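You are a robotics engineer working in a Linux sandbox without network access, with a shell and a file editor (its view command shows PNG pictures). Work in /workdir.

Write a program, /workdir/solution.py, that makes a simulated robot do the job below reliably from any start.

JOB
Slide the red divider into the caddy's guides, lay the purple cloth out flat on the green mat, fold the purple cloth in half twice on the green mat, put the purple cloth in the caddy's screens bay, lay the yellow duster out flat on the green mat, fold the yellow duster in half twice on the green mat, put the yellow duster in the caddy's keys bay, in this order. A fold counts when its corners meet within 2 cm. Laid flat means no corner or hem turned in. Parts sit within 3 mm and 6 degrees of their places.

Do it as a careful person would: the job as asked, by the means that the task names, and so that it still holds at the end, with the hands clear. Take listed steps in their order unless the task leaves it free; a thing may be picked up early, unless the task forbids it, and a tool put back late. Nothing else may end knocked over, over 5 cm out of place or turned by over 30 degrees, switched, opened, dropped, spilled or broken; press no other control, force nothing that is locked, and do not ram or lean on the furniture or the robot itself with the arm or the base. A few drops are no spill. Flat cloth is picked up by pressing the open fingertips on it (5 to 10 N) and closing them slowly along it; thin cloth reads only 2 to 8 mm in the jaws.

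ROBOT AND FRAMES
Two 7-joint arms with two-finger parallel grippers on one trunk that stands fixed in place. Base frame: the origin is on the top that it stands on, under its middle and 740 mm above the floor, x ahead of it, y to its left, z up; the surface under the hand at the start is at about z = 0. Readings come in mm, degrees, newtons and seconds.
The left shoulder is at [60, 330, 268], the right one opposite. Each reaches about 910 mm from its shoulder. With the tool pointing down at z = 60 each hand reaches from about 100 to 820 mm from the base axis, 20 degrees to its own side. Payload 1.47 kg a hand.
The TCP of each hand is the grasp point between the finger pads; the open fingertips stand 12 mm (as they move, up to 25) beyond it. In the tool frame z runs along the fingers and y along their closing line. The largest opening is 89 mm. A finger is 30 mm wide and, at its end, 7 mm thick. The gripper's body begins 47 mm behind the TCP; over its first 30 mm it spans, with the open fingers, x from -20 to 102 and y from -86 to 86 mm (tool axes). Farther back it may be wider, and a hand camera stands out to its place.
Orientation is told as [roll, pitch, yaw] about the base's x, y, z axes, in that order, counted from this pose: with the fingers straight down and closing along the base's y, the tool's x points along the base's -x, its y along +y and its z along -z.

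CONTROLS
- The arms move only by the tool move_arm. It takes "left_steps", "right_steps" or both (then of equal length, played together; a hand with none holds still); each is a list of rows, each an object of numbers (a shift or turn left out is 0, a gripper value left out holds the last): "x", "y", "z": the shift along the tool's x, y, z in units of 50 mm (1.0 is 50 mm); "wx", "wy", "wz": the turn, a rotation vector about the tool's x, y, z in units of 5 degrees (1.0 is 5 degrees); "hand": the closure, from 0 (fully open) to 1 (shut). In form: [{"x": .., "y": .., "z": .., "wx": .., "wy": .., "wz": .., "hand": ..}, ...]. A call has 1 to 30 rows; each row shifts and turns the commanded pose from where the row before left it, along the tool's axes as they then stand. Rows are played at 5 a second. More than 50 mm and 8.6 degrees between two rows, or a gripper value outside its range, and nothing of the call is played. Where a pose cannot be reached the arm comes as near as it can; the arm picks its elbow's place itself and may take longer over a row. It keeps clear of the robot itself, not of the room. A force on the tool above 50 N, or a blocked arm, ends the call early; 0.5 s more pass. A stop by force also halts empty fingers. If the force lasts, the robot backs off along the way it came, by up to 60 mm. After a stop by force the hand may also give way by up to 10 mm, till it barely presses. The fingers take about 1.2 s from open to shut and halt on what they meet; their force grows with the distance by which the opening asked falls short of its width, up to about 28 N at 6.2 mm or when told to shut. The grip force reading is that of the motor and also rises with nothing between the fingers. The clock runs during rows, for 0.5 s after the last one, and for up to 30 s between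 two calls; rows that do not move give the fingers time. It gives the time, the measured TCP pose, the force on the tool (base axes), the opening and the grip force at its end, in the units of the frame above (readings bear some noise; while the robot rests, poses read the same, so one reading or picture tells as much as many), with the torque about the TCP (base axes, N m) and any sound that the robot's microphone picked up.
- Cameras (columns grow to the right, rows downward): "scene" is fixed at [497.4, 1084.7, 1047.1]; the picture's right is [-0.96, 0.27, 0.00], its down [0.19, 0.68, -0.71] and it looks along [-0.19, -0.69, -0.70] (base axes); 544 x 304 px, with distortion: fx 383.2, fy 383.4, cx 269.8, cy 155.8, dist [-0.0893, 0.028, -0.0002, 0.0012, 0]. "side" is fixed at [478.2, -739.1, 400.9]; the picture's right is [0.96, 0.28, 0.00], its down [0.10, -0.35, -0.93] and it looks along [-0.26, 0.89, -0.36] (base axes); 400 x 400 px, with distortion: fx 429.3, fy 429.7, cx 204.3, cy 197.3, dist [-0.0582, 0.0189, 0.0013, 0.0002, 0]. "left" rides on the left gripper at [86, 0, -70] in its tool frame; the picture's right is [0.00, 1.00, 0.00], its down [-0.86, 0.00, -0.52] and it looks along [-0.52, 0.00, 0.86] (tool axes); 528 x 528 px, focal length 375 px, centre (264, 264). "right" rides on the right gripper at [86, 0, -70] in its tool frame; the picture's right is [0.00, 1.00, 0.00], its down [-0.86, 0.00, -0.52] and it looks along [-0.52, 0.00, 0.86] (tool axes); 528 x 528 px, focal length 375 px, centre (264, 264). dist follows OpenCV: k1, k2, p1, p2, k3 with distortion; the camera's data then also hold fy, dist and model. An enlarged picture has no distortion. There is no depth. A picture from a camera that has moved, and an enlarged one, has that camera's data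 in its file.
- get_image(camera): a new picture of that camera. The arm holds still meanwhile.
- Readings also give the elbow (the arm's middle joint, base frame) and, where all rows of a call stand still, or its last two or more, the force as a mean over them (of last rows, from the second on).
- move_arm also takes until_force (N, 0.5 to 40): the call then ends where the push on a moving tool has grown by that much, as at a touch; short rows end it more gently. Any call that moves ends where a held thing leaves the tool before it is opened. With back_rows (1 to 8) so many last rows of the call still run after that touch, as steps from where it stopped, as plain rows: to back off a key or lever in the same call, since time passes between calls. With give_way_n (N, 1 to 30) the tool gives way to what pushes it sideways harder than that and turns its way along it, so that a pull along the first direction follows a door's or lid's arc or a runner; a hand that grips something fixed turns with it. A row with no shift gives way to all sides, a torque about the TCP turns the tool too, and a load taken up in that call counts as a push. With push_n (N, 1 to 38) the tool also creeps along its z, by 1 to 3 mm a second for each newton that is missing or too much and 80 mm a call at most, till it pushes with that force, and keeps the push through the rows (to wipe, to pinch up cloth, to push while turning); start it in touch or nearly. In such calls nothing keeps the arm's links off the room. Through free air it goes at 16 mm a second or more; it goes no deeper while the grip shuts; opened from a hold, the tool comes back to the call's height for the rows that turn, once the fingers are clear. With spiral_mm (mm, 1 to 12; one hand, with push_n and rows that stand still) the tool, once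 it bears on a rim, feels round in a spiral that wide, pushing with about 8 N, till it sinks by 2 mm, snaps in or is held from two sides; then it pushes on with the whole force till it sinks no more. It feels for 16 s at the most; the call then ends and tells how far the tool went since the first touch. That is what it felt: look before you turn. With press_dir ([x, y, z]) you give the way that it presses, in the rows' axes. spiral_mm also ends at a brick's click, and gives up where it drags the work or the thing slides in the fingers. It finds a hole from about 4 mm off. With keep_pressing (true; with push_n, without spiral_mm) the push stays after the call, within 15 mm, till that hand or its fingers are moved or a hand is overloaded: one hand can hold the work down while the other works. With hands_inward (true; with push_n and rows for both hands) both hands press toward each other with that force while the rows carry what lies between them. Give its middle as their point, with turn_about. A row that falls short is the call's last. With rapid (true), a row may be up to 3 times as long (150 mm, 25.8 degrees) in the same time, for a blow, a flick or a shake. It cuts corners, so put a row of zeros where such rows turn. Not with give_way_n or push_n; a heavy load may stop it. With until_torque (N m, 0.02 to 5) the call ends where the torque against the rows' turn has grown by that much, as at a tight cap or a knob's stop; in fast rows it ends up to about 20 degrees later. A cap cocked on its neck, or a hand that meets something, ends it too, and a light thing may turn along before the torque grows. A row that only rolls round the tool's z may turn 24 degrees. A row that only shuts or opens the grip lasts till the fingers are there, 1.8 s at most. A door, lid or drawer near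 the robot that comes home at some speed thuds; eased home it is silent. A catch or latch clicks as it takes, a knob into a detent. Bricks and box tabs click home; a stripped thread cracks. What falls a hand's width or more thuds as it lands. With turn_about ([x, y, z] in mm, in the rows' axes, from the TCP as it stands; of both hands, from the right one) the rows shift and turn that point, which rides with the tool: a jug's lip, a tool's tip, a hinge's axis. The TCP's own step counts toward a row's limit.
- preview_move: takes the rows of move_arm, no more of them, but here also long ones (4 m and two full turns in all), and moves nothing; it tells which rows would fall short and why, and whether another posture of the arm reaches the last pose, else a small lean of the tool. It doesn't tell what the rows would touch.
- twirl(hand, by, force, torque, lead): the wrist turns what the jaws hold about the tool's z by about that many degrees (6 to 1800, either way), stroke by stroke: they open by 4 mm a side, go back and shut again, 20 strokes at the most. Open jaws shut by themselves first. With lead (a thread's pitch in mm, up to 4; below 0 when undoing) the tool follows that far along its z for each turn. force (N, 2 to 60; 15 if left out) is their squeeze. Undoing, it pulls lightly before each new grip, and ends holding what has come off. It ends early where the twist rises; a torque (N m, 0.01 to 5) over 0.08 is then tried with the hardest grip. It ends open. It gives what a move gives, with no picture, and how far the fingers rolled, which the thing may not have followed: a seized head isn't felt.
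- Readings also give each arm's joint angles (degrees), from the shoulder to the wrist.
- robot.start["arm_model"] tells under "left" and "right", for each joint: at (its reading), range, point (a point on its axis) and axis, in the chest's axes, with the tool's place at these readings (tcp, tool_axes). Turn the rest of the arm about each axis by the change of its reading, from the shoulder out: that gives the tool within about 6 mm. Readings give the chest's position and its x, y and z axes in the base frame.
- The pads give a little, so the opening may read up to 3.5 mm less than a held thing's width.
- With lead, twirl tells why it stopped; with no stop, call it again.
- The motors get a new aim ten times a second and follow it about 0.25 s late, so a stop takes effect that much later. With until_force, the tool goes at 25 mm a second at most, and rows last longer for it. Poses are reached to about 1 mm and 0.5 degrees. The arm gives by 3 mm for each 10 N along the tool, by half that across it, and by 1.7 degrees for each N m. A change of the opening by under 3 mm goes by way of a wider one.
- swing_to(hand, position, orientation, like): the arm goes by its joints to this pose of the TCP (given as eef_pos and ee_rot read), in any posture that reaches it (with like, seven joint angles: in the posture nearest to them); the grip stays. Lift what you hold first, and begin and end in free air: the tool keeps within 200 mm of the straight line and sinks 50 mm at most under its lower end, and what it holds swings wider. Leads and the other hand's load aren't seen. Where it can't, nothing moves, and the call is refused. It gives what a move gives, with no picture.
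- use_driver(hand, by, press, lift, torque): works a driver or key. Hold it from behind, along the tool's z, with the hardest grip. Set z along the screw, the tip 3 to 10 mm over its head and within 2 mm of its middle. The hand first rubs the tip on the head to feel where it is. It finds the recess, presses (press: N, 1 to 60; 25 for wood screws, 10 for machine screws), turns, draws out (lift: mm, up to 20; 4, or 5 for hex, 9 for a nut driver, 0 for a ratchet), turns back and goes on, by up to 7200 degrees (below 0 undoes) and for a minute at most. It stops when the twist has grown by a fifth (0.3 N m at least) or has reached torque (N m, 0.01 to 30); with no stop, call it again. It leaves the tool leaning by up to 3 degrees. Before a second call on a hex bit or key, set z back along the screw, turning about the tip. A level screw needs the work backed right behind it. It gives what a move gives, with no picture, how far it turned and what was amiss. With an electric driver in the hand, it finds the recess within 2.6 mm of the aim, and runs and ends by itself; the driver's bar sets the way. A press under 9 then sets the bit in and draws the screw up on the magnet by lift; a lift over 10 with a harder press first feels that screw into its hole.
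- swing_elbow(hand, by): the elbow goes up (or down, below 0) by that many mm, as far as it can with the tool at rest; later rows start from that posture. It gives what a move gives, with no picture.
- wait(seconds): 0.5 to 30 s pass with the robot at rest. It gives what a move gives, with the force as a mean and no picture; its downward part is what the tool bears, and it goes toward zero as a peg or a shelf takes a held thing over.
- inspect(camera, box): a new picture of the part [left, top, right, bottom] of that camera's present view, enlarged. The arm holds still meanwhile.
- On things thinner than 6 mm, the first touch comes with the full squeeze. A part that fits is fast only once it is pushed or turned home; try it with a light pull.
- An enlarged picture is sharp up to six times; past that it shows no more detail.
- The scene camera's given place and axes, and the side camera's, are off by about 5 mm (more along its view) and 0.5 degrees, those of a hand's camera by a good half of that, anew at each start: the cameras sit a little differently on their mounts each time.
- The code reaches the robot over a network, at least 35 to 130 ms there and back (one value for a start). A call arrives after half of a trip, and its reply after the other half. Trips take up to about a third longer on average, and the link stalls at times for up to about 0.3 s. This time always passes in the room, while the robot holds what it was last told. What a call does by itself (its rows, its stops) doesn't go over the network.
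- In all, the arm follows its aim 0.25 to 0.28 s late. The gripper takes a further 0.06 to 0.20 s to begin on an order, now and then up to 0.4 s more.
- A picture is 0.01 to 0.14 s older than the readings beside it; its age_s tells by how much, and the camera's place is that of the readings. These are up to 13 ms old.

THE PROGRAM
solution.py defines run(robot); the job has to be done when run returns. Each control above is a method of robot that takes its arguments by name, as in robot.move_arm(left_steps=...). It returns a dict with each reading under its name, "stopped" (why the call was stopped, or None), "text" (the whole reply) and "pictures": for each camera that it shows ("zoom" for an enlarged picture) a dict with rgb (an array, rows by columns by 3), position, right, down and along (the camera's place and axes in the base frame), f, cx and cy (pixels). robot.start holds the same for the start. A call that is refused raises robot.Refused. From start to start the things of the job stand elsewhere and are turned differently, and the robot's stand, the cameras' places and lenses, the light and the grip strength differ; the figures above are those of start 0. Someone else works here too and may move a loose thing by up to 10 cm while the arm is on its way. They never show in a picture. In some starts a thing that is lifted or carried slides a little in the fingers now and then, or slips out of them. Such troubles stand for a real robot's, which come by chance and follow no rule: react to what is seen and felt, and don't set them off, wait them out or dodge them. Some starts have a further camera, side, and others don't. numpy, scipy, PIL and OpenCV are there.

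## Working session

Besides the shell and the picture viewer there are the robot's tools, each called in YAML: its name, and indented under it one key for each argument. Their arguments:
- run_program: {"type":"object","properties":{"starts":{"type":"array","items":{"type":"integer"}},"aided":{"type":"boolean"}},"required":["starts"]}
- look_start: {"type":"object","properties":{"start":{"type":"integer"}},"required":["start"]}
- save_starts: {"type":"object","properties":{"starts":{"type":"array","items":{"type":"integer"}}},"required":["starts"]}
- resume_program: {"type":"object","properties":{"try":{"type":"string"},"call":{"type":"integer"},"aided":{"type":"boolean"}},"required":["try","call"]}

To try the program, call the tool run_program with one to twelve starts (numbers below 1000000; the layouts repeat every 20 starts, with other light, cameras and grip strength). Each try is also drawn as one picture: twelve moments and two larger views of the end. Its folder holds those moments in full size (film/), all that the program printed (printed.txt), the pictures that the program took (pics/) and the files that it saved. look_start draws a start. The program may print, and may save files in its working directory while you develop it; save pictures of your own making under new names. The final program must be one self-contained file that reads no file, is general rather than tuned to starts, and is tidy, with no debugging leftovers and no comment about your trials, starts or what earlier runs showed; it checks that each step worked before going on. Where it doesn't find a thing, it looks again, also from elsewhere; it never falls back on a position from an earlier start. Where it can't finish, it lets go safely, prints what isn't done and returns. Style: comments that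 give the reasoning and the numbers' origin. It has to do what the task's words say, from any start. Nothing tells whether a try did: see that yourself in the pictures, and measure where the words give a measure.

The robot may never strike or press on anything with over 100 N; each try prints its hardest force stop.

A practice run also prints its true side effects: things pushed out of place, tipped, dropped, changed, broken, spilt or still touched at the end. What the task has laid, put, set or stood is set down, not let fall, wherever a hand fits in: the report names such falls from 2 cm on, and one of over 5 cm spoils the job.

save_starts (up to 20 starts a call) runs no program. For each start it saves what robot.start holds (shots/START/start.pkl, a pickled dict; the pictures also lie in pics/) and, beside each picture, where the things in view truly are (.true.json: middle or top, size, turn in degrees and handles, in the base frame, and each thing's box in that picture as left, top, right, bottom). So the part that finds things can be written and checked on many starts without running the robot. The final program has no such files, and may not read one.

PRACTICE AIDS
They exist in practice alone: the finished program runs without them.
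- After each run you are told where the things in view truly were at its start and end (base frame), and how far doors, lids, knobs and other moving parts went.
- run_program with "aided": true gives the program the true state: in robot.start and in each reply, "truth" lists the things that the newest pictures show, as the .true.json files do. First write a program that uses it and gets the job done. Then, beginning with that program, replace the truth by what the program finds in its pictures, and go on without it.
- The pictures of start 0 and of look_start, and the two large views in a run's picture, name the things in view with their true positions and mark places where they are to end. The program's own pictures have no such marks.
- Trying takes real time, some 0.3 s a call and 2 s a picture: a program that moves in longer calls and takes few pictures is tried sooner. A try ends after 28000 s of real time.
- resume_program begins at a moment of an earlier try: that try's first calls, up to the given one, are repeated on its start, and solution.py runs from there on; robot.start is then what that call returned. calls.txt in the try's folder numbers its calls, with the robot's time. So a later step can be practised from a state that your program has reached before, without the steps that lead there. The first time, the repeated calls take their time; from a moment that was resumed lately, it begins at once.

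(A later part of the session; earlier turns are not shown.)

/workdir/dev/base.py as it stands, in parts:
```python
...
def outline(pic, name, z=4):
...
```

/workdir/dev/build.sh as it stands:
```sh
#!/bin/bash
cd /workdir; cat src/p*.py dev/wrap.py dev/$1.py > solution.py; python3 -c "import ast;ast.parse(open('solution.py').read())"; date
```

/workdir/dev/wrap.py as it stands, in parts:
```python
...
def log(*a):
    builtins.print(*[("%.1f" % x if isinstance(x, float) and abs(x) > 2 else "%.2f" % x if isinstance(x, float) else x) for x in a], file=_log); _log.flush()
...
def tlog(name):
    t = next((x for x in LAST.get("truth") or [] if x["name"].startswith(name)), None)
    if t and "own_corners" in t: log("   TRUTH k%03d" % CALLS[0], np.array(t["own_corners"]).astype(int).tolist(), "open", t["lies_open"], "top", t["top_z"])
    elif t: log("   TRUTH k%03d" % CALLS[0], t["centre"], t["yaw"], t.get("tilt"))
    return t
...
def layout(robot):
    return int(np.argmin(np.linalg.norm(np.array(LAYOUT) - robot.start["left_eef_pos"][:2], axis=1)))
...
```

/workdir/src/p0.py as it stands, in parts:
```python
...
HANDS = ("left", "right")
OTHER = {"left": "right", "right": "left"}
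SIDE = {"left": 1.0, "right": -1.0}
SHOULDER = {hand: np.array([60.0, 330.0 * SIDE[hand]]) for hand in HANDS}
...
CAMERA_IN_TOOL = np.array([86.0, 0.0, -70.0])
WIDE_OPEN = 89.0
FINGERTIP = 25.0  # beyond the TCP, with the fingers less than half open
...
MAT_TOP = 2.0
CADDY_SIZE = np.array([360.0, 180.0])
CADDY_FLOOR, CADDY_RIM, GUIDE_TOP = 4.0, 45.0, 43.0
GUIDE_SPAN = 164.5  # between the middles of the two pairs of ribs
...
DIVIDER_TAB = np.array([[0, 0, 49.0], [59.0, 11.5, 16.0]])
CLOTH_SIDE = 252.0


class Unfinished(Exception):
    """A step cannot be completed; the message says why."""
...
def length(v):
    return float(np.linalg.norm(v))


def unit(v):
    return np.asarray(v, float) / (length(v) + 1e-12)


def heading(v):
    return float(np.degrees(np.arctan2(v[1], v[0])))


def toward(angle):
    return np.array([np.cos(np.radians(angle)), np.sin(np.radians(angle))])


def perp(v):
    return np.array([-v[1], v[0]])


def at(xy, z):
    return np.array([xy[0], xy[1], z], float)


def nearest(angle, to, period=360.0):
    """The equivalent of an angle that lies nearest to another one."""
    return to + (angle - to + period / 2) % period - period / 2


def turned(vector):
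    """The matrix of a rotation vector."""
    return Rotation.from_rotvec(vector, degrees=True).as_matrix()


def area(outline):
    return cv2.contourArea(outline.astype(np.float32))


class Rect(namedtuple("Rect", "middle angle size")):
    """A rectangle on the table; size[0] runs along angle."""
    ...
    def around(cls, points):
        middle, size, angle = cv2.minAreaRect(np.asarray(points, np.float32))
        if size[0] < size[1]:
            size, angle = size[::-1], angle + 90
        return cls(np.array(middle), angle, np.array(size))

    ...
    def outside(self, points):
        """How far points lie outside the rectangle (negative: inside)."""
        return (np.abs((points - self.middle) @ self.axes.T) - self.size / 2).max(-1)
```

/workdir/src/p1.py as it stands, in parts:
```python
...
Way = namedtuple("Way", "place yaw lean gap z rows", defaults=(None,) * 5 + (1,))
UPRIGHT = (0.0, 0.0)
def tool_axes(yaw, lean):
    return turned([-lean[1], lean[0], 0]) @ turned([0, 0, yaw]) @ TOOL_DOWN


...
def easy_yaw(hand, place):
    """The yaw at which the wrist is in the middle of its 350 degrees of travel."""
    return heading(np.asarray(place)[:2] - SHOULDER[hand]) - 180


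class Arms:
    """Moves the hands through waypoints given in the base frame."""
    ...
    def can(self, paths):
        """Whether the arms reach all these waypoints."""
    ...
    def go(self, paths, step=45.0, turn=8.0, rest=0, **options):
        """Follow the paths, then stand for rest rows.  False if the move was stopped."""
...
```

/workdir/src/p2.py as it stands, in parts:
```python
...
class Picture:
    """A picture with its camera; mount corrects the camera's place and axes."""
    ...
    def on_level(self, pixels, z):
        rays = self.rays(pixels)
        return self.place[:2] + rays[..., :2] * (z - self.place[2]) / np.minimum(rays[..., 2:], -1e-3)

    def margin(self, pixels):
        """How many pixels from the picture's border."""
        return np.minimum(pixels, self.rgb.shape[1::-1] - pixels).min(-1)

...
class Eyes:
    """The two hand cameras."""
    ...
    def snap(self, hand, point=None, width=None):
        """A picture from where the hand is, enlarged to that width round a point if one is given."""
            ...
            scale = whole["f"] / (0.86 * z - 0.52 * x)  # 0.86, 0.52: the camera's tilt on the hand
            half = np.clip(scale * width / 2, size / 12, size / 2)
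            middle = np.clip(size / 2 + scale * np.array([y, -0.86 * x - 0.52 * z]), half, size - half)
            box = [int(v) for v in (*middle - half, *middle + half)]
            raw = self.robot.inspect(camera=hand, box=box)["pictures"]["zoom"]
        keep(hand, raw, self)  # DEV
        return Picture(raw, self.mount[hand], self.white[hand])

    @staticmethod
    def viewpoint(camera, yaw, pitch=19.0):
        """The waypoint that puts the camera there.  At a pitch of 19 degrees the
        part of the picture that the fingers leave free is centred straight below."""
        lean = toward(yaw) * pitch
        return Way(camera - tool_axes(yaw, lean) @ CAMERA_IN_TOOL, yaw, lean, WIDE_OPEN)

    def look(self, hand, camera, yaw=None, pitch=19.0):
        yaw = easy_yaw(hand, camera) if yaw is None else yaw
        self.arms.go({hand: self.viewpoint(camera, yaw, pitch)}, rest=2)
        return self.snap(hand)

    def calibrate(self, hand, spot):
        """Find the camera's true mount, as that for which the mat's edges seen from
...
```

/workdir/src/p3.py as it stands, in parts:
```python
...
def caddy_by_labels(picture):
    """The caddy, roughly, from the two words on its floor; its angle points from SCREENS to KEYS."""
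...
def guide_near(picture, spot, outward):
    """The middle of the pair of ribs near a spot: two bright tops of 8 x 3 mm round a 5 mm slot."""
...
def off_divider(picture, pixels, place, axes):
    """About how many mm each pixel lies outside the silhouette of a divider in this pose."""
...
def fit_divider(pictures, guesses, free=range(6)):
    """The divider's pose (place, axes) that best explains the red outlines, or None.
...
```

```bash
cd /workdir && python3 - <<'EOF'
s=open('src/p2.py').read()
s=s.replace('''    def viewpoint(camera, yaw, pitch=19.0):
        """The waypoint that puts the camera there.  At a pitch of 19 degrees the
        part of the picture that the fingers leave free is centred straight below."""
        lean = toward(yaw) * pitch
        return Way(camera - tool_axes(yaw, lean) @ CAMERA_IN_TOOL, yaw, lean, WIDE_OPEN)

    def look(self, hand, camera, yaw=None, pitch=19.0):
        yaw = easy_yaw(hand, camera) if yaw is None else yaw
        self.arms.go({hand: self.viewpoint(camera, yaw, pitch)}, rest=2)
        return self.snap(hand)
''','''XX''').replace('''    @staticmethod
XX''','''    def go_to(self, hand, camera, yaw=None, pitch=19.0, gap=WIDE_OPEN):
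        """Put the camera at a place.  At a pitch of 19 degrees the part of the
        picture that the fingers leave free is centred straight below it."""
        yaw = easy_yaw(hand, camera) if yaw is None else nearest(yaw, easy_yaw(hand, camera))
        lean = toward(yaw) * pitch
        self.arms.go({hand: Way(camera - tool_axes(yaw, lean) @ CAMERA_IN_TOOL, yaw, lean, gap)}, rest=2)

    def look(self, hand, *view, **options):
        self.go_to(hand, *view, **options)
        return self.snap(hand)
''')
open('src/p2.py','w').write(s)
s=open('src/p0.py').read()
s=s.replace('''CLOTH_SIDE = 252.0
''','''CLOTH_SIDE = 252.0
CLOTH_LAYER = 1.5
''')
open('src/p0.py','w').write(s)
EOF
cat > src/p4.py <<'EOF'
# ------------------------------------------------------------ seeing a cloth

# A place on a cloth's outline, the way into the cloth, and how much the outline turns there.
Tip = namedtuple("Tip", "place inward turn", defaults=(90.0,))


class Shape:
    """A cloth as seen from above."""

    def __init__(self, picture, pixels, z):
        self.picture, self.z = picture, z
        self.whole = picture.margin(pixels).min() > 2
        points = picture.on_level(pixels, z)
        if cv2.contourArea(points.astype(np.float32), True) < 0:
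            points = points[::-1]
        points = gaussian_filter1d(points, 1.0, axis=0, mode="wrap")
        points = np.vstack([points, points[:1]])
        way = np.r_[0, np.cumsum(np.linalg.norm(np.diff(points, axis=0), axis=1))]
        # Anticlockwise, a point for each mm.
        self.outline = np.stack([np.interp(np.arange(way[-1]), way, c) for c in points.T], 1)
        self.middle = self.outline.mean(0)
        self.cover = area(self.outline) / CLOTH_SIDE ** 2
        self.corners = self.fit_corners()

    def fit_corners(self):
        """Where the lines through the middle parts of the four sides meet, anticlockwise."""
        corners = Rect.around(self.outline).corners
        for _ in range(2):
            normals, offsets = [], []
            for a, b in zip(corners, np.roll(corners, -1, 0)):
                along, depth = ((self.outline - a) @ v / length(b - a) ** 2 for v in (b - a, perp(b - a)))
                side = self.outline[(np.abs(along - 0.5) < 0.36) & (depth < 0.2)]
                if len(side) < 20:
                    return corners
                line = cv2.fitLine(side.astype(np.float32), cv2.DIST_L1, 0, 0.01, 0.01)[:, 0]
                normals.append(perp(line[:2]))
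                offsets.append(normals[-1] @ line[2:])
            if max(abs(normals[i - 1] @ normals[i]) for i in range(4)) > 0.4:
                return corners
            corners = np.array([np.linalg.solve([normals[i - 1], normals[i]], [offsets[i - 1], offsets[i]])
                                for i in range(4)], float)
        return corners

    def sides(self):
        """The lengths of the sides; side i runs from corner i to the next."""
        return np.linalg.norm(np.roll(self.corners, -1, 0) - self.corners, axis=1)

    def missing(self):
        """How far the cloth stays short of each corner."""
        return cKDTree(self.outline).query(self.corners)[0]

    def crooked(self):
        """How far each hem strays from its line."""
        lines = np.linspace(self.corners, np.roll(self.corners, -1, 0), 41)[5:-5]
        return cKDTree(self.outline).query(lines)[0].max(0)

    def corner_tip(self, i):
        """The cloth's outermost point toward corner i."""
        corner = self.corners[i % 4]
        inward = unit(unit(self.corners[(i + 1) % 4] - corner) + unit(self.corners[(i - 1) % 4] - corner))
        offsets = self.outline - corner
        return Tip(corner + inward * (offsets @ inward + 0.3 * np.abs(offsets @ perp(inward))).min(), inward)

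    def side_tip(self, i, share=0.5):
        """The point at that share of side i."""
        a, b = self.corners[i % 4], self.corners[(i + 1) % 4]
        return Tip(a + (b - a) * share, unit(perp(b - a)), 0.0)

    def side_toward(self, direction):
        return int(np.argmax((self.corners + np.roll(self.corners, -1, 0)) @ direction))

    def tips(self):
        """The points at which the outline turns by over 35 degrees."""
        points = self.outline

        def turn(reach):
            a, b = points - np.roll(points, reach, 0), np.roll(points, -reach, 0) - points
            return np.degrees(np.arctan2(a[:, 0] * b[:, 1] - a[:, 1] * b[:, 0], (a * b).sum(1)))

        turns = (turn(8) + turn(20)) / 2
        peaks = np.flatnonzero((turns == maximum_filter1d(turns, 31, mode="wrap")) & (turns > 35))
        before, after = np.roll(points, 30, 0), np.roll(points, -30, 0)
        return [Tip(points[i], unit(perp(unit(points[i] - before[i]) + unit(after[i] - points[i]))), turns[i])
                for i in peaks]


EOF
cat > src/p5.py <<'EOF'
# ------------------------------------------------------------- the workplace

class Bench:
    """What all steps share: the arms, the cameras and where the mat and caddy are."""

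    def __init__(self, robot):
        self.arms = Arms(robot)
        self.eyes = Eyes(robot, self.arms)
        self.mat = self.caddy = None

    def park(self, *hands):
        """Take hands up and to their own sides, out of the other's way and view."""
        paths = {}
        for hand in hands:
            now = self.arms.place(hand)
            spot = at(SHOULDER[hand] + (290, 190), 260)
            if length(now - spot) > 15:
                paths[hand] = [Way(z=max(now[2], 130)), Way(spot, easy_yaw(hand, spot), UPRIGHT)]
        if paths:
            self.arms.go(paths)

    def scan(self, first, gap=WIDE_OPEN, hands=HANDS):
        """Pictures of the table: of one spot first, then of all of it, from two directions."""
        spots = [np.array([x, y], float) for x in (300, 460) for y in (-330, -90, 190, 480)]
        for turn in (0, 70):
            for spot in [first] + sorted(spots, key=lambda s: length(s - first)):
                hand = self.hand_for(spot)
                if hand in hands:
                    self.park(OTHER[hand])
                    yield self.eyes.look(hand, at(spot, 430), easy_yaw(hand, spot) + turn, gap=gap)

    @staticmethod
    def hand_for(spot):
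        return "left" if spot[1] > 90 else "right"

    def glimpse(self, colour, least, otherwise):
        """Where the pictures of the start show a colour, as a first spot to look at."""
        for camera in ("left", "right", "scene", "side"):
            if camera in self.arms.robot.start["pictures"]:
                picture = Picture(self.arms.robot.start["pictures"][camera])
                for pixels in picture.blobs(colour, 15, least)[:1]:
                    return picture.on_level(pixels, 15).mean(0)
        return np.array(otherwise, float)

    def find_mat(self):
        for picture in self.scan(self.glimpse("green", 60000, (350, 100))):
            for pixels in picture.blobs("green", MAT_TOP, 50000)[:1]:
                spot, seen = Rect.around(picture.on_level(pixels, MAT_TOP)).middle, []
                for hand in HANDS:
                    self.park(OTHER[hand])
                    seen.append(self.eyes.calibrate(hand, spot))
                if all(seen):
                    self.mat = Rect(seen[0].middle, nearest(seen[0].angle, 0, 90), seen[0].size)
                    return
        raise Unfinished("the green mat is not to be seen")

    def find_caddy(self, spot):
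        """Find the caddy by its labels, then exactly by its guides.  The right hand keeps its grip."""
        for picture in self.scan(spot, None, ["right"]):
            rough = caddy_by_labels(picture)
            if rough is None:
                continue
            self.eyes.go_to("right", at(rough.middle, 260), nearest(rough.angle, -150, 180), gap=None)
            ends = []
            for outward in (rough.angle + 90, rough.angle - 90):
                near = rough.middle + toward(outward) * GUIDE_SPAN / 2
                ends.append(guide_near(self.eyes.snap("right", at(near, GUIDE_TOP), 70), near, outward))
            if all(end is not None for end in ends) and abs(length(ends[0] - ends[1]) - GUIDE_SPAN) < 3:
                self.caddy = Rect(np.mean(ends, 0), heading(ends[0] - ends[1]) - 90, CADDY_SIZE)
                log("CADDY", self.caddy)  # DEV
                return
        raise Unfinished("the caddy and its guides are not to be seen")


# ---------------------------------------------------------------- the divider

class Divider:
    """Takes the divider by its tab and slides it into the guides."""

    HAND = "right"
    GRIP = 57.0  # TCP over the lower edge: the pads then cover the whole tab

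    def __init__(self, bench):
        self.bench, self.arms, self.eyes = bench, bench.arms, bench.eyes

    def find(self, spot):
        """The divider's pose, from three views."""
        for picture in self.bench.scan(spot):
            for pixels in picture.blobs("red", 30, 600)[:1]:
                rough = Rect.around(picture.on_level(pixels, 30))
                self.bench.park(OTHER[self.HAND])
                yaw = nearest(rough.angle, easy_yaw(self.HAND, rough.middle), 180)
                views = [picture] + [self.eyes.look(self.HAND, at(rough.middle + rough.axes[1] * aside, 270), yaw)
                                     for aside in (-70, 70)]
                pose = fit_divider(views, [(at(rough.middle, 5), turned([0, 0, rough.angle]))])
                tlog("red divider")  # DEV
                if pose:
                    return pose
        raise Unfinished("the red divider is not to be seen")

    def seated(self, place, axes):
        caddy = self.bench.caddy
        return (length(place[:2] - caddy.middle) < 3 and abs(place[2] - CADDY_FLOOR) < 4
                and abs(axes[:2, 0] @ caddy.axes[1]) > np.cos(np.radians(3)))

    def held(self):
        return 8 < self.arms.gap(self.HAND) < 15

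    def pick(self, place, axes):
        hand, arms = self.HAND, self.arms
        yaw = nearest(heading(axes[:, 0]), easy_yaw(hand, place), 180)
        grip = place + axes[:, 2] * self.GRIP
        arms.go({hand: Way(grip + (0, 0, 60), yaw, UPRIGHT, 40)}, rest=2)
        # It may have been moved while the hand was on its way.
        picture = self.eyes.snap(hand)
        blobs = picture.blobs("red", 30, 300)
        if not blobs or np.percentile(np.abs(off_divider(picture, blobs[0], place, axes)), 95) > 3:
            return False
        if arms.go({hand: Way(grip)}, step=10, until_force=6):
            arms.go({hand: Way(gap=0)}, rest=1)
            if self.held():
                arms.go({hand: Way(z=CADDY_RIM + self.GRIP + 22)}, step=12)
        if not self.held():
            arms.go({hand: [Way(gap=40), Way(z=150)]})
        return self.held()

    def insert(self):
        """Lower it into the guides by feel.  They leave 1 mm of play, so if it meets
        a rib or the rim it is tried again a little to one side or another."""
        hand, arms, bench = self.HAND, self.arms, self.bench
        high = CADDY_RIM + self.GRIP + 22  # clear even if it has slid down the pads
        for _ in range(3):
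            yaw = nearest(bench.caddy.angle + 90, easy_yaw(hand, bench.caddy.middle), 180)
            arms.go({hand: Way(at(bench.caddy.middle, high), yaw, UPRIGHT)}, step=20, rest=2)
            seen = caddy_by_labels(self.eyes.snap(hand))
            tlog("red divider")  # DEV
            if not self.held() or seen and length(seen.corners - bench.caddy.corners) < 12:
                break
            bench.find_caddy(bench.caddy.middle)
        for offset in sorted(itertools.product(range(-3, 4), range(-2, 3)), key=lambda o: o[0] ** 2 + 1.5 * o[1] ** 2):
            if not self.held():
                break
            arms.go({hand: Way(bench.caddy.middle + 1.1 * np.array(offset[::-1]) @ bench.caddy.axes, yaw, UPRIGHT)}, rest=1)
            arms.go({hand: Way(z=CADDY_FLOOR + self.GRIP - 4)}, step=4, until_force=4)
            height = arms.place(hand)[2] - self.GRIP
            if height < GUIDE_TOP - 10:
                # Both ends are in; let the guides lead it the rest of the way.
                arms.go({hand: Way(z=CADDY_FLOOR + self.GRIP - 4)}, step=2, until_force=6)
                break
            arms.go({hand: Way(z=height + self.GRIP + 5)})
        else:
            raise Unfinished("the divider does not enter the guides")
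        arms.go({hand: [Way(gap=40), Way(z=150)]})

    def fit(self):
        spot = self.bench.glimpse("red", 600, self.bench.mat.middle - (0, 250))
        self.bench.find_caddy(spot - (0, 100))
        for _ in range(6):
            place, axes = self.find(spot)
            if self.seated(place, axes):
                return
            spot = place[:2]
            if self.pick(place, axes):
                self.insert()
                spot = self.arms.place(self.HAND)[:2]
        raise Unfinished("the divider does not sit in the guides")


EOF
cat > src/p6.py <<'EOF'
# ------------------------------------------------------------------- a cloth

OPT = dict(lean=33.0, slide=0.5, reach=34.0, hem=0, rank=0, fold_reach=30.0, fold_slide=0.5, thick_slide=0.0)  # DEV


def fingertips(xy, z, yaw, lean=UPRIGHT, gap=None):
    """The waypoint that puts the fingertips, not the TCP, at a place."""
    return Way(at(xy, z) - tool_axes(yaw, lean)[:, 2] * FINGERTIP, yaw, lean, gap)


class Cloth:
    """Spreads, folds and stows one cloth."""

    # Laying hanging cloth down: (distance before the end, height) as shares of its
    # length.  The hands run ahead of the slack, so the cloth is always drawn straight.
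    LAYING = ((1.12, 1.04), (0.92, 0.84), (0.68, 0.65), (0.4, 0.39), (0.16, 0.13), (0.0, 0.0))

    def __init__(self, bench, colour, name):
        self.bench, self.arms, self.eyes = bench, bench.arms, bench.eyes
        self.colour, self.name = colour, name
        self.ahead, self.left = bench.mat.axes
        # As far from the left arm's foot as the mat allows, so that each hand reaches its corners.
        self.home = bench.mat.middle + 24 * self.ahead - 14 * self.left

    # Seeing

    def shape_in(self, picture, layers=1):
        z = MAT_TOP + 1 + CLOTH_LAYER * layers
        blobs = picture.blobs(self.colour, z, 4000)
        return Shape(picture, blobs[0], z) if blobs else None

    def find(self, spot, layers=1):
        """The cloth's shape from straight above, wherever it lies."""
        def from_above(spot):
            hand = self.bench.hand_for(spot)
            self.bench.park(OTHER[hand])
            self.eyes.go_to(hand, at(spot, 430), nearest(self.bench.mat.angle, easy_yaw(hand, spot), 90))
            return self.shape_in(self.eyes.snap(hand, at(spot, 0), 440), layers)

        def sightings():
            yield spot
            for picture in self.bench.scan(spot):
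                shape = self.shape_in(picture)
                if shape:
                    yield shape.middle

        for place in sightings():
            for _ in range(3):
                shape = from_above(place)
                if shape is None:
                    break
                if shape.whole and length(shape.middle - place) < 60:
                    tlog(self.colour)  # DEV
                    log("SHAPE cover", shape.cover, "corners", shape.corners.round().astype(int).tolist(), "sides", shape.sides(), "missing", shape.missing(), "crooked", shape.crooked())  # DEV
                    return shape
                place = shape.middle
        raise Unfinished(f"the {self.name} is not to be seen")

    # Taking hold and letting go

    def floor(self, place):
        return MAT_TOP if self.bench.mat.outside(place) < 15 else 0.0

    def holds(self, *hands):
        """One layer reads 1.3 mm or more, empty jaws 0.5 mm or less."""
        return all(0.7 < self.arms.gap(hand) < 25 for hand in hands)

    def approach(self, hand, tip, yaw, reach):
        """The way down to a tip, one finger 8 mm beyond it and one that far into the cloth."""
        spot = tip.place + tip.inward * (reach - 8) / 2
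        low = self.floor(spot) + FINGERTIP
        height = max(self.arms.place(hand)[2], low + 75)
        return [Way(z=height), Way(at(spot, min(height, low + 110)), yaw, UPRIGHT, reach + 8), Way(z=low + 16, rows=3)]

    def take(self, grips, reach=None, slide=None, layers=1):
        """Pinch up tips; grips maps a hand to (tip, yaw).  The inner finger presses on the
        cloth and draws it against the outer one, where it rises between the pads."""
        arms = self.arms
        reach = OPT["reach"] if reach is None else reach
        slide = OPT["slide"] if slide is None else slide
        for deeper in (0, 10):
            gap = reach + deeper + 8
            if not arms.go({hand: self.approach(hand, *grip, reach + deeper) for hand, grip in grips.items()}):
                return False
            arms.go({hand: Way(z=arms.place(hand)[2] - 13 + CLOTH_LAYER * layers, rows=3) for hand in grips})
            arms.go({hand: [Way(rows=2)] + [Way(arms.place(hand)[:2] - tip.inward * slide * (gap - g) / 2, gap=g)
                                            for g in np.linspace(gap, 0, 8)[1:]]
                     for hand, (tip, _) in grips.items()}, push_n=7)
            arms.go({hand: Way(z=arms.place(hand)[2] + 4, gap=0) for hand in grips}, rest=1)
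            log("TAKE", deeper, {h: arms.gap(h) for h in grips})  # DEV
            for h in grips: self.eyes.snap(h); tlog(self.colour)  # DEV
            grips = {hand: grip for hand, grip in grips.items() if not self.holds(hand)}
            if not grips:
                return True
        return False

    def let_go(self, *hands, gap=18):
        """Open a little and draw the fingers off along their own length."""
        arms = self.arms
        paths = {}
        for hand in hands:
            back = arms.place(hand) - 45 * tool_axes(arms.yaw(hand), arms.aim[hand][4:])[:, 2]
            paths[hand] = [Way(gap=gap + min(arms.gap(hand), 10)), Way(back, rows=3), Way(z=max(back[2], 120))]
        arms.go(paths)

    # Spreading

    def drag_out(self, shape, skip=0):
        """Lift the cloth by one tip till it hangs free, and lay it across the mat.
        What trails last is then one of its own corners."""
        arms = self.arms
        hand = self.bench.hand_for(shape.middle)
        self.bench.park(OTHER[hand])
        tips = sorted(shape.tips(), key=lambda t: -t.turn - 0.3 * length(t.place - shape.middle))
        for tip in tips[skip % len(tips):] + tips:
            yaw = nearest(heading(tip.inward) + 90, easy_yaw(hand, tip.place), 180)
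            if arms.can({hand: self.approach(hand, tip, yaw, 10)}):
                break
        log("DRAG", tip, yaw)  # DEV
        done = self.take({hand: (tip, yaw)}, 38)
        if done:
            way = -SIDE[hand] * self.left
            end = self.bench.mat.middle + 25 * self.ahead + 125 * way
            easy = easy_yaw(hand, self.home)
            yaw = np.clip(yaw + nearest(heading(-way) - heading(tip.inward), 0), easy - 120, easy + 120)
            arms.go({hand: [Way(at(shape.middle, 300)), Way(at(end - 320 * way, 400), yaw)]}, step=40)
            done = self.holds(hand)
        if done:
            arms.go({hand: [fingertips(end - 300 * e * way, MAT_TOP + 8 + 300 * z, yaw) for e, z in self.LAYING]}, step=35)
            done = self.holds(hand)
        self.let_go(hand)
        return done

    def plan_pair(self, a, b, body):
        """Grips of both hands on two tips, with the yaws at which the pads lie along the
        line between them when it runs across the mat; None if they are out of reach."""
        plans = []
        for tips in ({"left": a, "right": b}, {"left": b, "right": a}):
            line = unit(tips["left"].place - tips["right"].place)
            swing = nearest(heading(line) - heading(self.left), 0)
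            if not -100 < swing < 120:
                continue
            to_body = perp(line) * np.sign((body - a.place) @ perp(line))
            for flips in itertools.product((0, 180), repeat=2):
                cost, grips, hanging = abs(swing - 10), {}, {}
                for (hand, tip), flip in zip(tips.items(), flips):
                    yaw = nearest(heading(tip.inward) + 90 + flip, easy_yaw(hand, tip.place))
                    grips[hand] = tip, yaw
                    hanging[hand] = yaw + nearest(heading(to_body) - heading(tip.inward), 0) - swing
                    end = self.home + CLOTH_SIDE / 2 * (self.ahead + SIDE[hand] * self.left)
                    # Best with the cameras turned away from each other and the wrists off their stops.
                    cost += 40 * SIDE[hand] * toward(yaw) @ line
                    for angle, place in ((yaw, tip.place), (hanging[hand] + 45 * SIDE[hand], end)):
                        cost += 6 * max(0, abs(angle - easy_yaw(hand, place)) - 155)
                plans.append((cost, grips, hanging))
        for cost, grips, hanging in sorted(plans, key=lambda plan: plan[0])[:5]:
            if self.arms.can({hand: self.approach(hand, *grip, 20) for hand, grip in grips.items()}):
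                log("PLAN", cost, grips, hanging)  # DEV
                return grips, hanging
        return None

    def stretch_and_lay(self, grips, hanging):
        """Lift the cloth by two tips, pull it taut and lay it on the mat, away from the robot.
        Returns how far apart the hands came: a side's length or a diagonal's."""
        arms = self.arms
        if not self.take(grips):
            self.let_go(*HANDS)
            return 0.0
        places = [arms.place(hand)[:2] for hand in HANDS]
        middle, span = np.mean(places, 0), length(places[0] - places[1])
        swing = nearest(heading(places[0] - places[1]) - heading(self.left), 0)
        over = self.bench.mat.middle
        arms.go({hand: [Way(at(middle + (over - middle) * f + SIDE[hand] * span / 2 * toward(heading(self.left) + swing * (1 - f)),
                               100 + 220 * min(1, 1.5 * f)), yaw + (hanging[hand] - yaw) * f)
                        for f in np.linspace(0, 1, 5)] for hand, (_, yaw) in grips.items()}, step=40, rest=1)
        if self.holds(*HANDS):
            arms.go({hand: Way(over + SIDE[hand] * 170 * self.left) for hand in HANDS}, step=3, until_force=3)
        span = length(arms.place("left") - arms.place("right")) - 3
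        log("SPAN", span, arms.gap("left"), arms.gap("right"))  # DEV
        by_side = span < CLOTH_SIDE + 12
        drop = CLOTH_SIDE - 15 if by_side else 0.73 * CLOTH_SIDE
        end = self.home + (CLOTH_SIDE / 2 - 13) * self.ahead if by_side else over + 130 * self.ahead
        paths = {}
        for hand in HANDS:
            out = unit(self.ahead + SIDE[hand] * self.left)
            paths[hand] = [fingertips(end - drop * e * self.ahead + SIDE[hand] * span / 2 * self.left, MAT_TOP + 11 + drop * z,
                                      hanging[hand] + 45 * SIDE[hand] * f, out * OPT["lean"] * f * by_side)
                           for e, z in self.LAYING for f in [max(0, 1 - e / 0.92)]]
        arms.go(paths, step=30)
        both = self.holds(*HANDS)
        self.let_go(*HANDS)
        return span * both

    def spread(self):
        spot = self.bench.glimpse(self.colour, 3000, self.home)
        last, drags = "heap", OPT["rank"]
        for _ in range(6):
            shape = self.find(spot)
            spot = self.home
            if shape.cover > 0.9 and shape.missing().max() < 14 and shape.crooked().max() < 8:
                log("FLAT")  # DEV
                return shape
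            tips = shape.tips()
            pairs = sorted(itertools.combinations(tips, 2), key=lambda p: -length(p[0].place - p[1].place))
            if shape.cover > 0.8:
                missing = shape.missing()
                sides = [shape.side_toward(-self.ahead), shape.side_toward(self.ahead)]
                sides.sort(key=lambda i: max(14, missing[i], missing[(i + 1) % 4]))
                pairs = [(shape.corner_tip(i), shape.corner_tip(i + 1)) for i in sides]
            elif last in ("diagonal", "side"):
                def outermost(direction):
                    return max(tips, key=lambda t: t.place @ direction)
                apex = outermost(-self.ahead)
                first = [(outermost(self.left - self.ahead), outermost(-self.left - self.ahead))] if last == "side" else []
                pairs = first + [(apex, outermost(self.left)), (apex, outermost(-self.left))] + pairs
            pairs = [(a, b) for a, b in pairs if length(a.place - b.place) > 150 and last != "heap"]
            plan = next(filter(None, (self.plan_pair(a, b, shape.middle) for a, b in pairs[:4])), None)
            if plan:
                span = self.stretch_and_lay(*plan)
                last = "diagonal" if span > CLOTH_SIDE + 12 else "side" if span else "drawn out"
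            else:
                last = "drawn out" if self.drag_out(shape, drags) else "heap"
                drags += 1
                spot = shape.middle if last == "heap" else self.home + 40 * self.left
        raise Unfinished(f"the {self.name} does not lie flat")

    # Folding

    def corner_seen(self, hand, expected, outward):
        """Where a lying corner is now, seen from the hand that comes to it."""
        picture = self.eyes.snap(hand)
        tlog(self.colour)  # DEV
        blobs = picture.blobs(self.colour, MAT_TOP + 2, 200)
        points = picture.on_level(np.vstack(blobs), MAT_TOP + 2) if blobs else np.zeros((0, 2))
        points = points[np.linalg.norm(points - expected, axis=1) < 45]
        return points[np.argmax(points @ outward)] if len(points) else expected

    def first_fold(self, shape):
        """Both hands carry the near corners over to the far ones."""
        arms = self.arms
        near = shape.side_toward(-self.ahead)
        grips, goals, ends = {}, {}, {}
        for hand, start, goal in (("left", near, near - 1), ("right", near + 1, near + 2)):
            tip, goals[hand] = shape.corner_tip(start), shape.corner_tip(goal)
            yaw = nearest(heading(tip.inward) + 90, -90, 180)
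            ends[hand] = yaw + 90 * SIDE[hand]
            if OPT["hem"]:
                tip = shape.side_tip(near, 0.5 - SIDE[hand] * (0.5 - OPT["hem"] / CLOTH_SIDE))
                yaw = ends[hand] = nearest(heading(tip.inward) + 90, -90, 180)
            grips[hand] = tip, yaw
        if not self.take(grips, OPT["fold_reach"], OPT["fold_slide"]):
            self.let_go(*HANDS)
            return
        starts = {hand: arms.place(hand)[:2] for hand in HANDS}

        def arc(hand, corner, shares):
            out = -goals[hand].inward
            end = corner - out * 17
            if OPT["hem"]:
                out = grips[hand][0].inward
                end = corner - out * 17 - SIDE[hand] * OPT["hem"] * perp(out)
            return [fingertips(starts[hand] + (end - starts[hand]) * f, MAT_TOP + np.interp(f, (0, 0.25, 0.5, 0.75, 1), (4, 62, 92, 62, 14)),
                               grips[hand][1] + (ends[hand] - grips[hand][1]) * f, out * OPT["lean"] * max(0, 2 * f - 1)) for f in shares]

        arms.go({hand: arc(hand, goals[hand].place - 10 * self.ahead, (0.25, 0.5, 0.75)) for hand in HANDS}, step=22, rest=1)
        seen = {hand: self.corner_seen(hand, goal.place, -goal.inward) for hand, goal in goals.items()}
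        log("GOALS", {h: (goals[h].place, seen[h]) for h in HANDS})  # DEV
        arms.go({hand: arc(hand, seen[hand], (1,)) for hand in HANDS}, step=15)
        self.let_go(*HANDS)

    def second_fold(self, shape):
        """The left hand carries the right end of the strip over to the left end."""
        arms, hand = self.arms, "left"
        side = shape.side_toward(-self.left)
        tip, goal = shape.side_tip(side), shape.side_tip(side + 2)
        yaw = nearest(heading(tip.inward) + 90, easy_yaw(hand, shape.middle), 180)
        if self.take({hand: (tip, yaw)}, OPT["fold_reach"], OPT["thick_slide"], 2):
            start, end = arms.place(hand)[:2], goal.place + goal.inward * 25
            arms.go({hand: [fingertips(start + (end - start) * f, MAT_TOP + z, yaw, -goal.inward * OPT["lean"] * max(0, 2 * f - 1))
                            for f, z in ((0.25, 60), (0.5, 88), (0.75, 62))]}, step=22, rest=1)
            self.eyes.snap(hand); tlog(self.colour)  # DEV
            arms.go({hand: fingertips(end, MAT_TOP + 18, yaw, -goal.inward * OPT["lean"])}, step=15)
        self.let_go(hand)

    # Stowing

    def stow(self, shape, bay):
        """Take the packet by its thick fold, where no layer can fall open, and lay it in the bay."""
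        arms, hand = self.arms, "right"
        self.bench.park("left")
        tip = shape.side_tip(shape.side_toward(-self.left))
        yaw = nearest(heading(tip.inward) + 90, easy_yaw(hand, shape.middle), 180)
        if self.take({hand: (tip, yaw)}, 38, OPT["thick_slide"], 4):
            caddy = self.bench.caddy
            middle = caddy.middle + bay * CADDY_SIZE[0] / 4 * caddy.axes[0]
            way = toward(nearest(caddy.angle + 90, heading(-tip.inward), 180))
            start = arms.place(hand)[:2]
            arms.go({hand: [fingertips(start + tip.inward * 20, 70, yaw), fingertips(start + tip.inward * 20, 190, yaw)]}, step=25)
            self.eyes.snap(hand); tlog(self.colour)  # DEV
            yaw += nearest(heading(way) - heading(-tip.inward), 0)
            arms.go({hand: fingertips(middle - way * 25, 190, yaw, way * 15)}, step=35, rest=2)
            self.eyes.snap(hand); tlog(self.colour)  # DEV
            for part in (((-25, 105, 15),), ((10, 75, 15), (32, 42, 10), (42, 14, 0))):
                arms.go({hand: [fingertips(middle + way * s, z, yaw, way * lean) for s, z, lean in part]}, step=15)
                self.eyes.snap(hand); tlog(self.colour)  # DEV
        self.let_go(hand, gap=12)


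EOF
cat > dev/d3.py <<'EOF'
STARTS = [0,1,2,3,4,5,6,7,8,9,16,18]
def dev_run(robot):
    k = STARTS.index(layout(robot))
    B = Bench(robot); B.find_mat()
    Divider(B).fit(); log("DIVIDER DONE")
    colour, bay = (("purple", -1), ("yellow", 1))[k % 2]
    OPT.update(rank=k // 4, hem=(0, 30)[k // 2 % 2], thick_slide=(0, 0.5, -0.5)[k // 4], fold_slide=(0.5, 0, 0.5)[k // 4]); log(colour, OPT)
    C = Cloth(B, colour, colour)
    s = C.spread()
    C.first_fold(s); log("FOLD1")
    s = C.find(C.home + [60, 0], 2)
    C.second_fold(s); log("FOLD2")
    s = C.find(C.home + [60, 60], 4)
    C.stow(s, bay); log("STOWED")
    C.find(B.caddy.middle + [90 * bay, 0], 4)
EOF
dev/build.sh d3
```

```text
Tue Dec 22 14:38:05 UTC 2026
```

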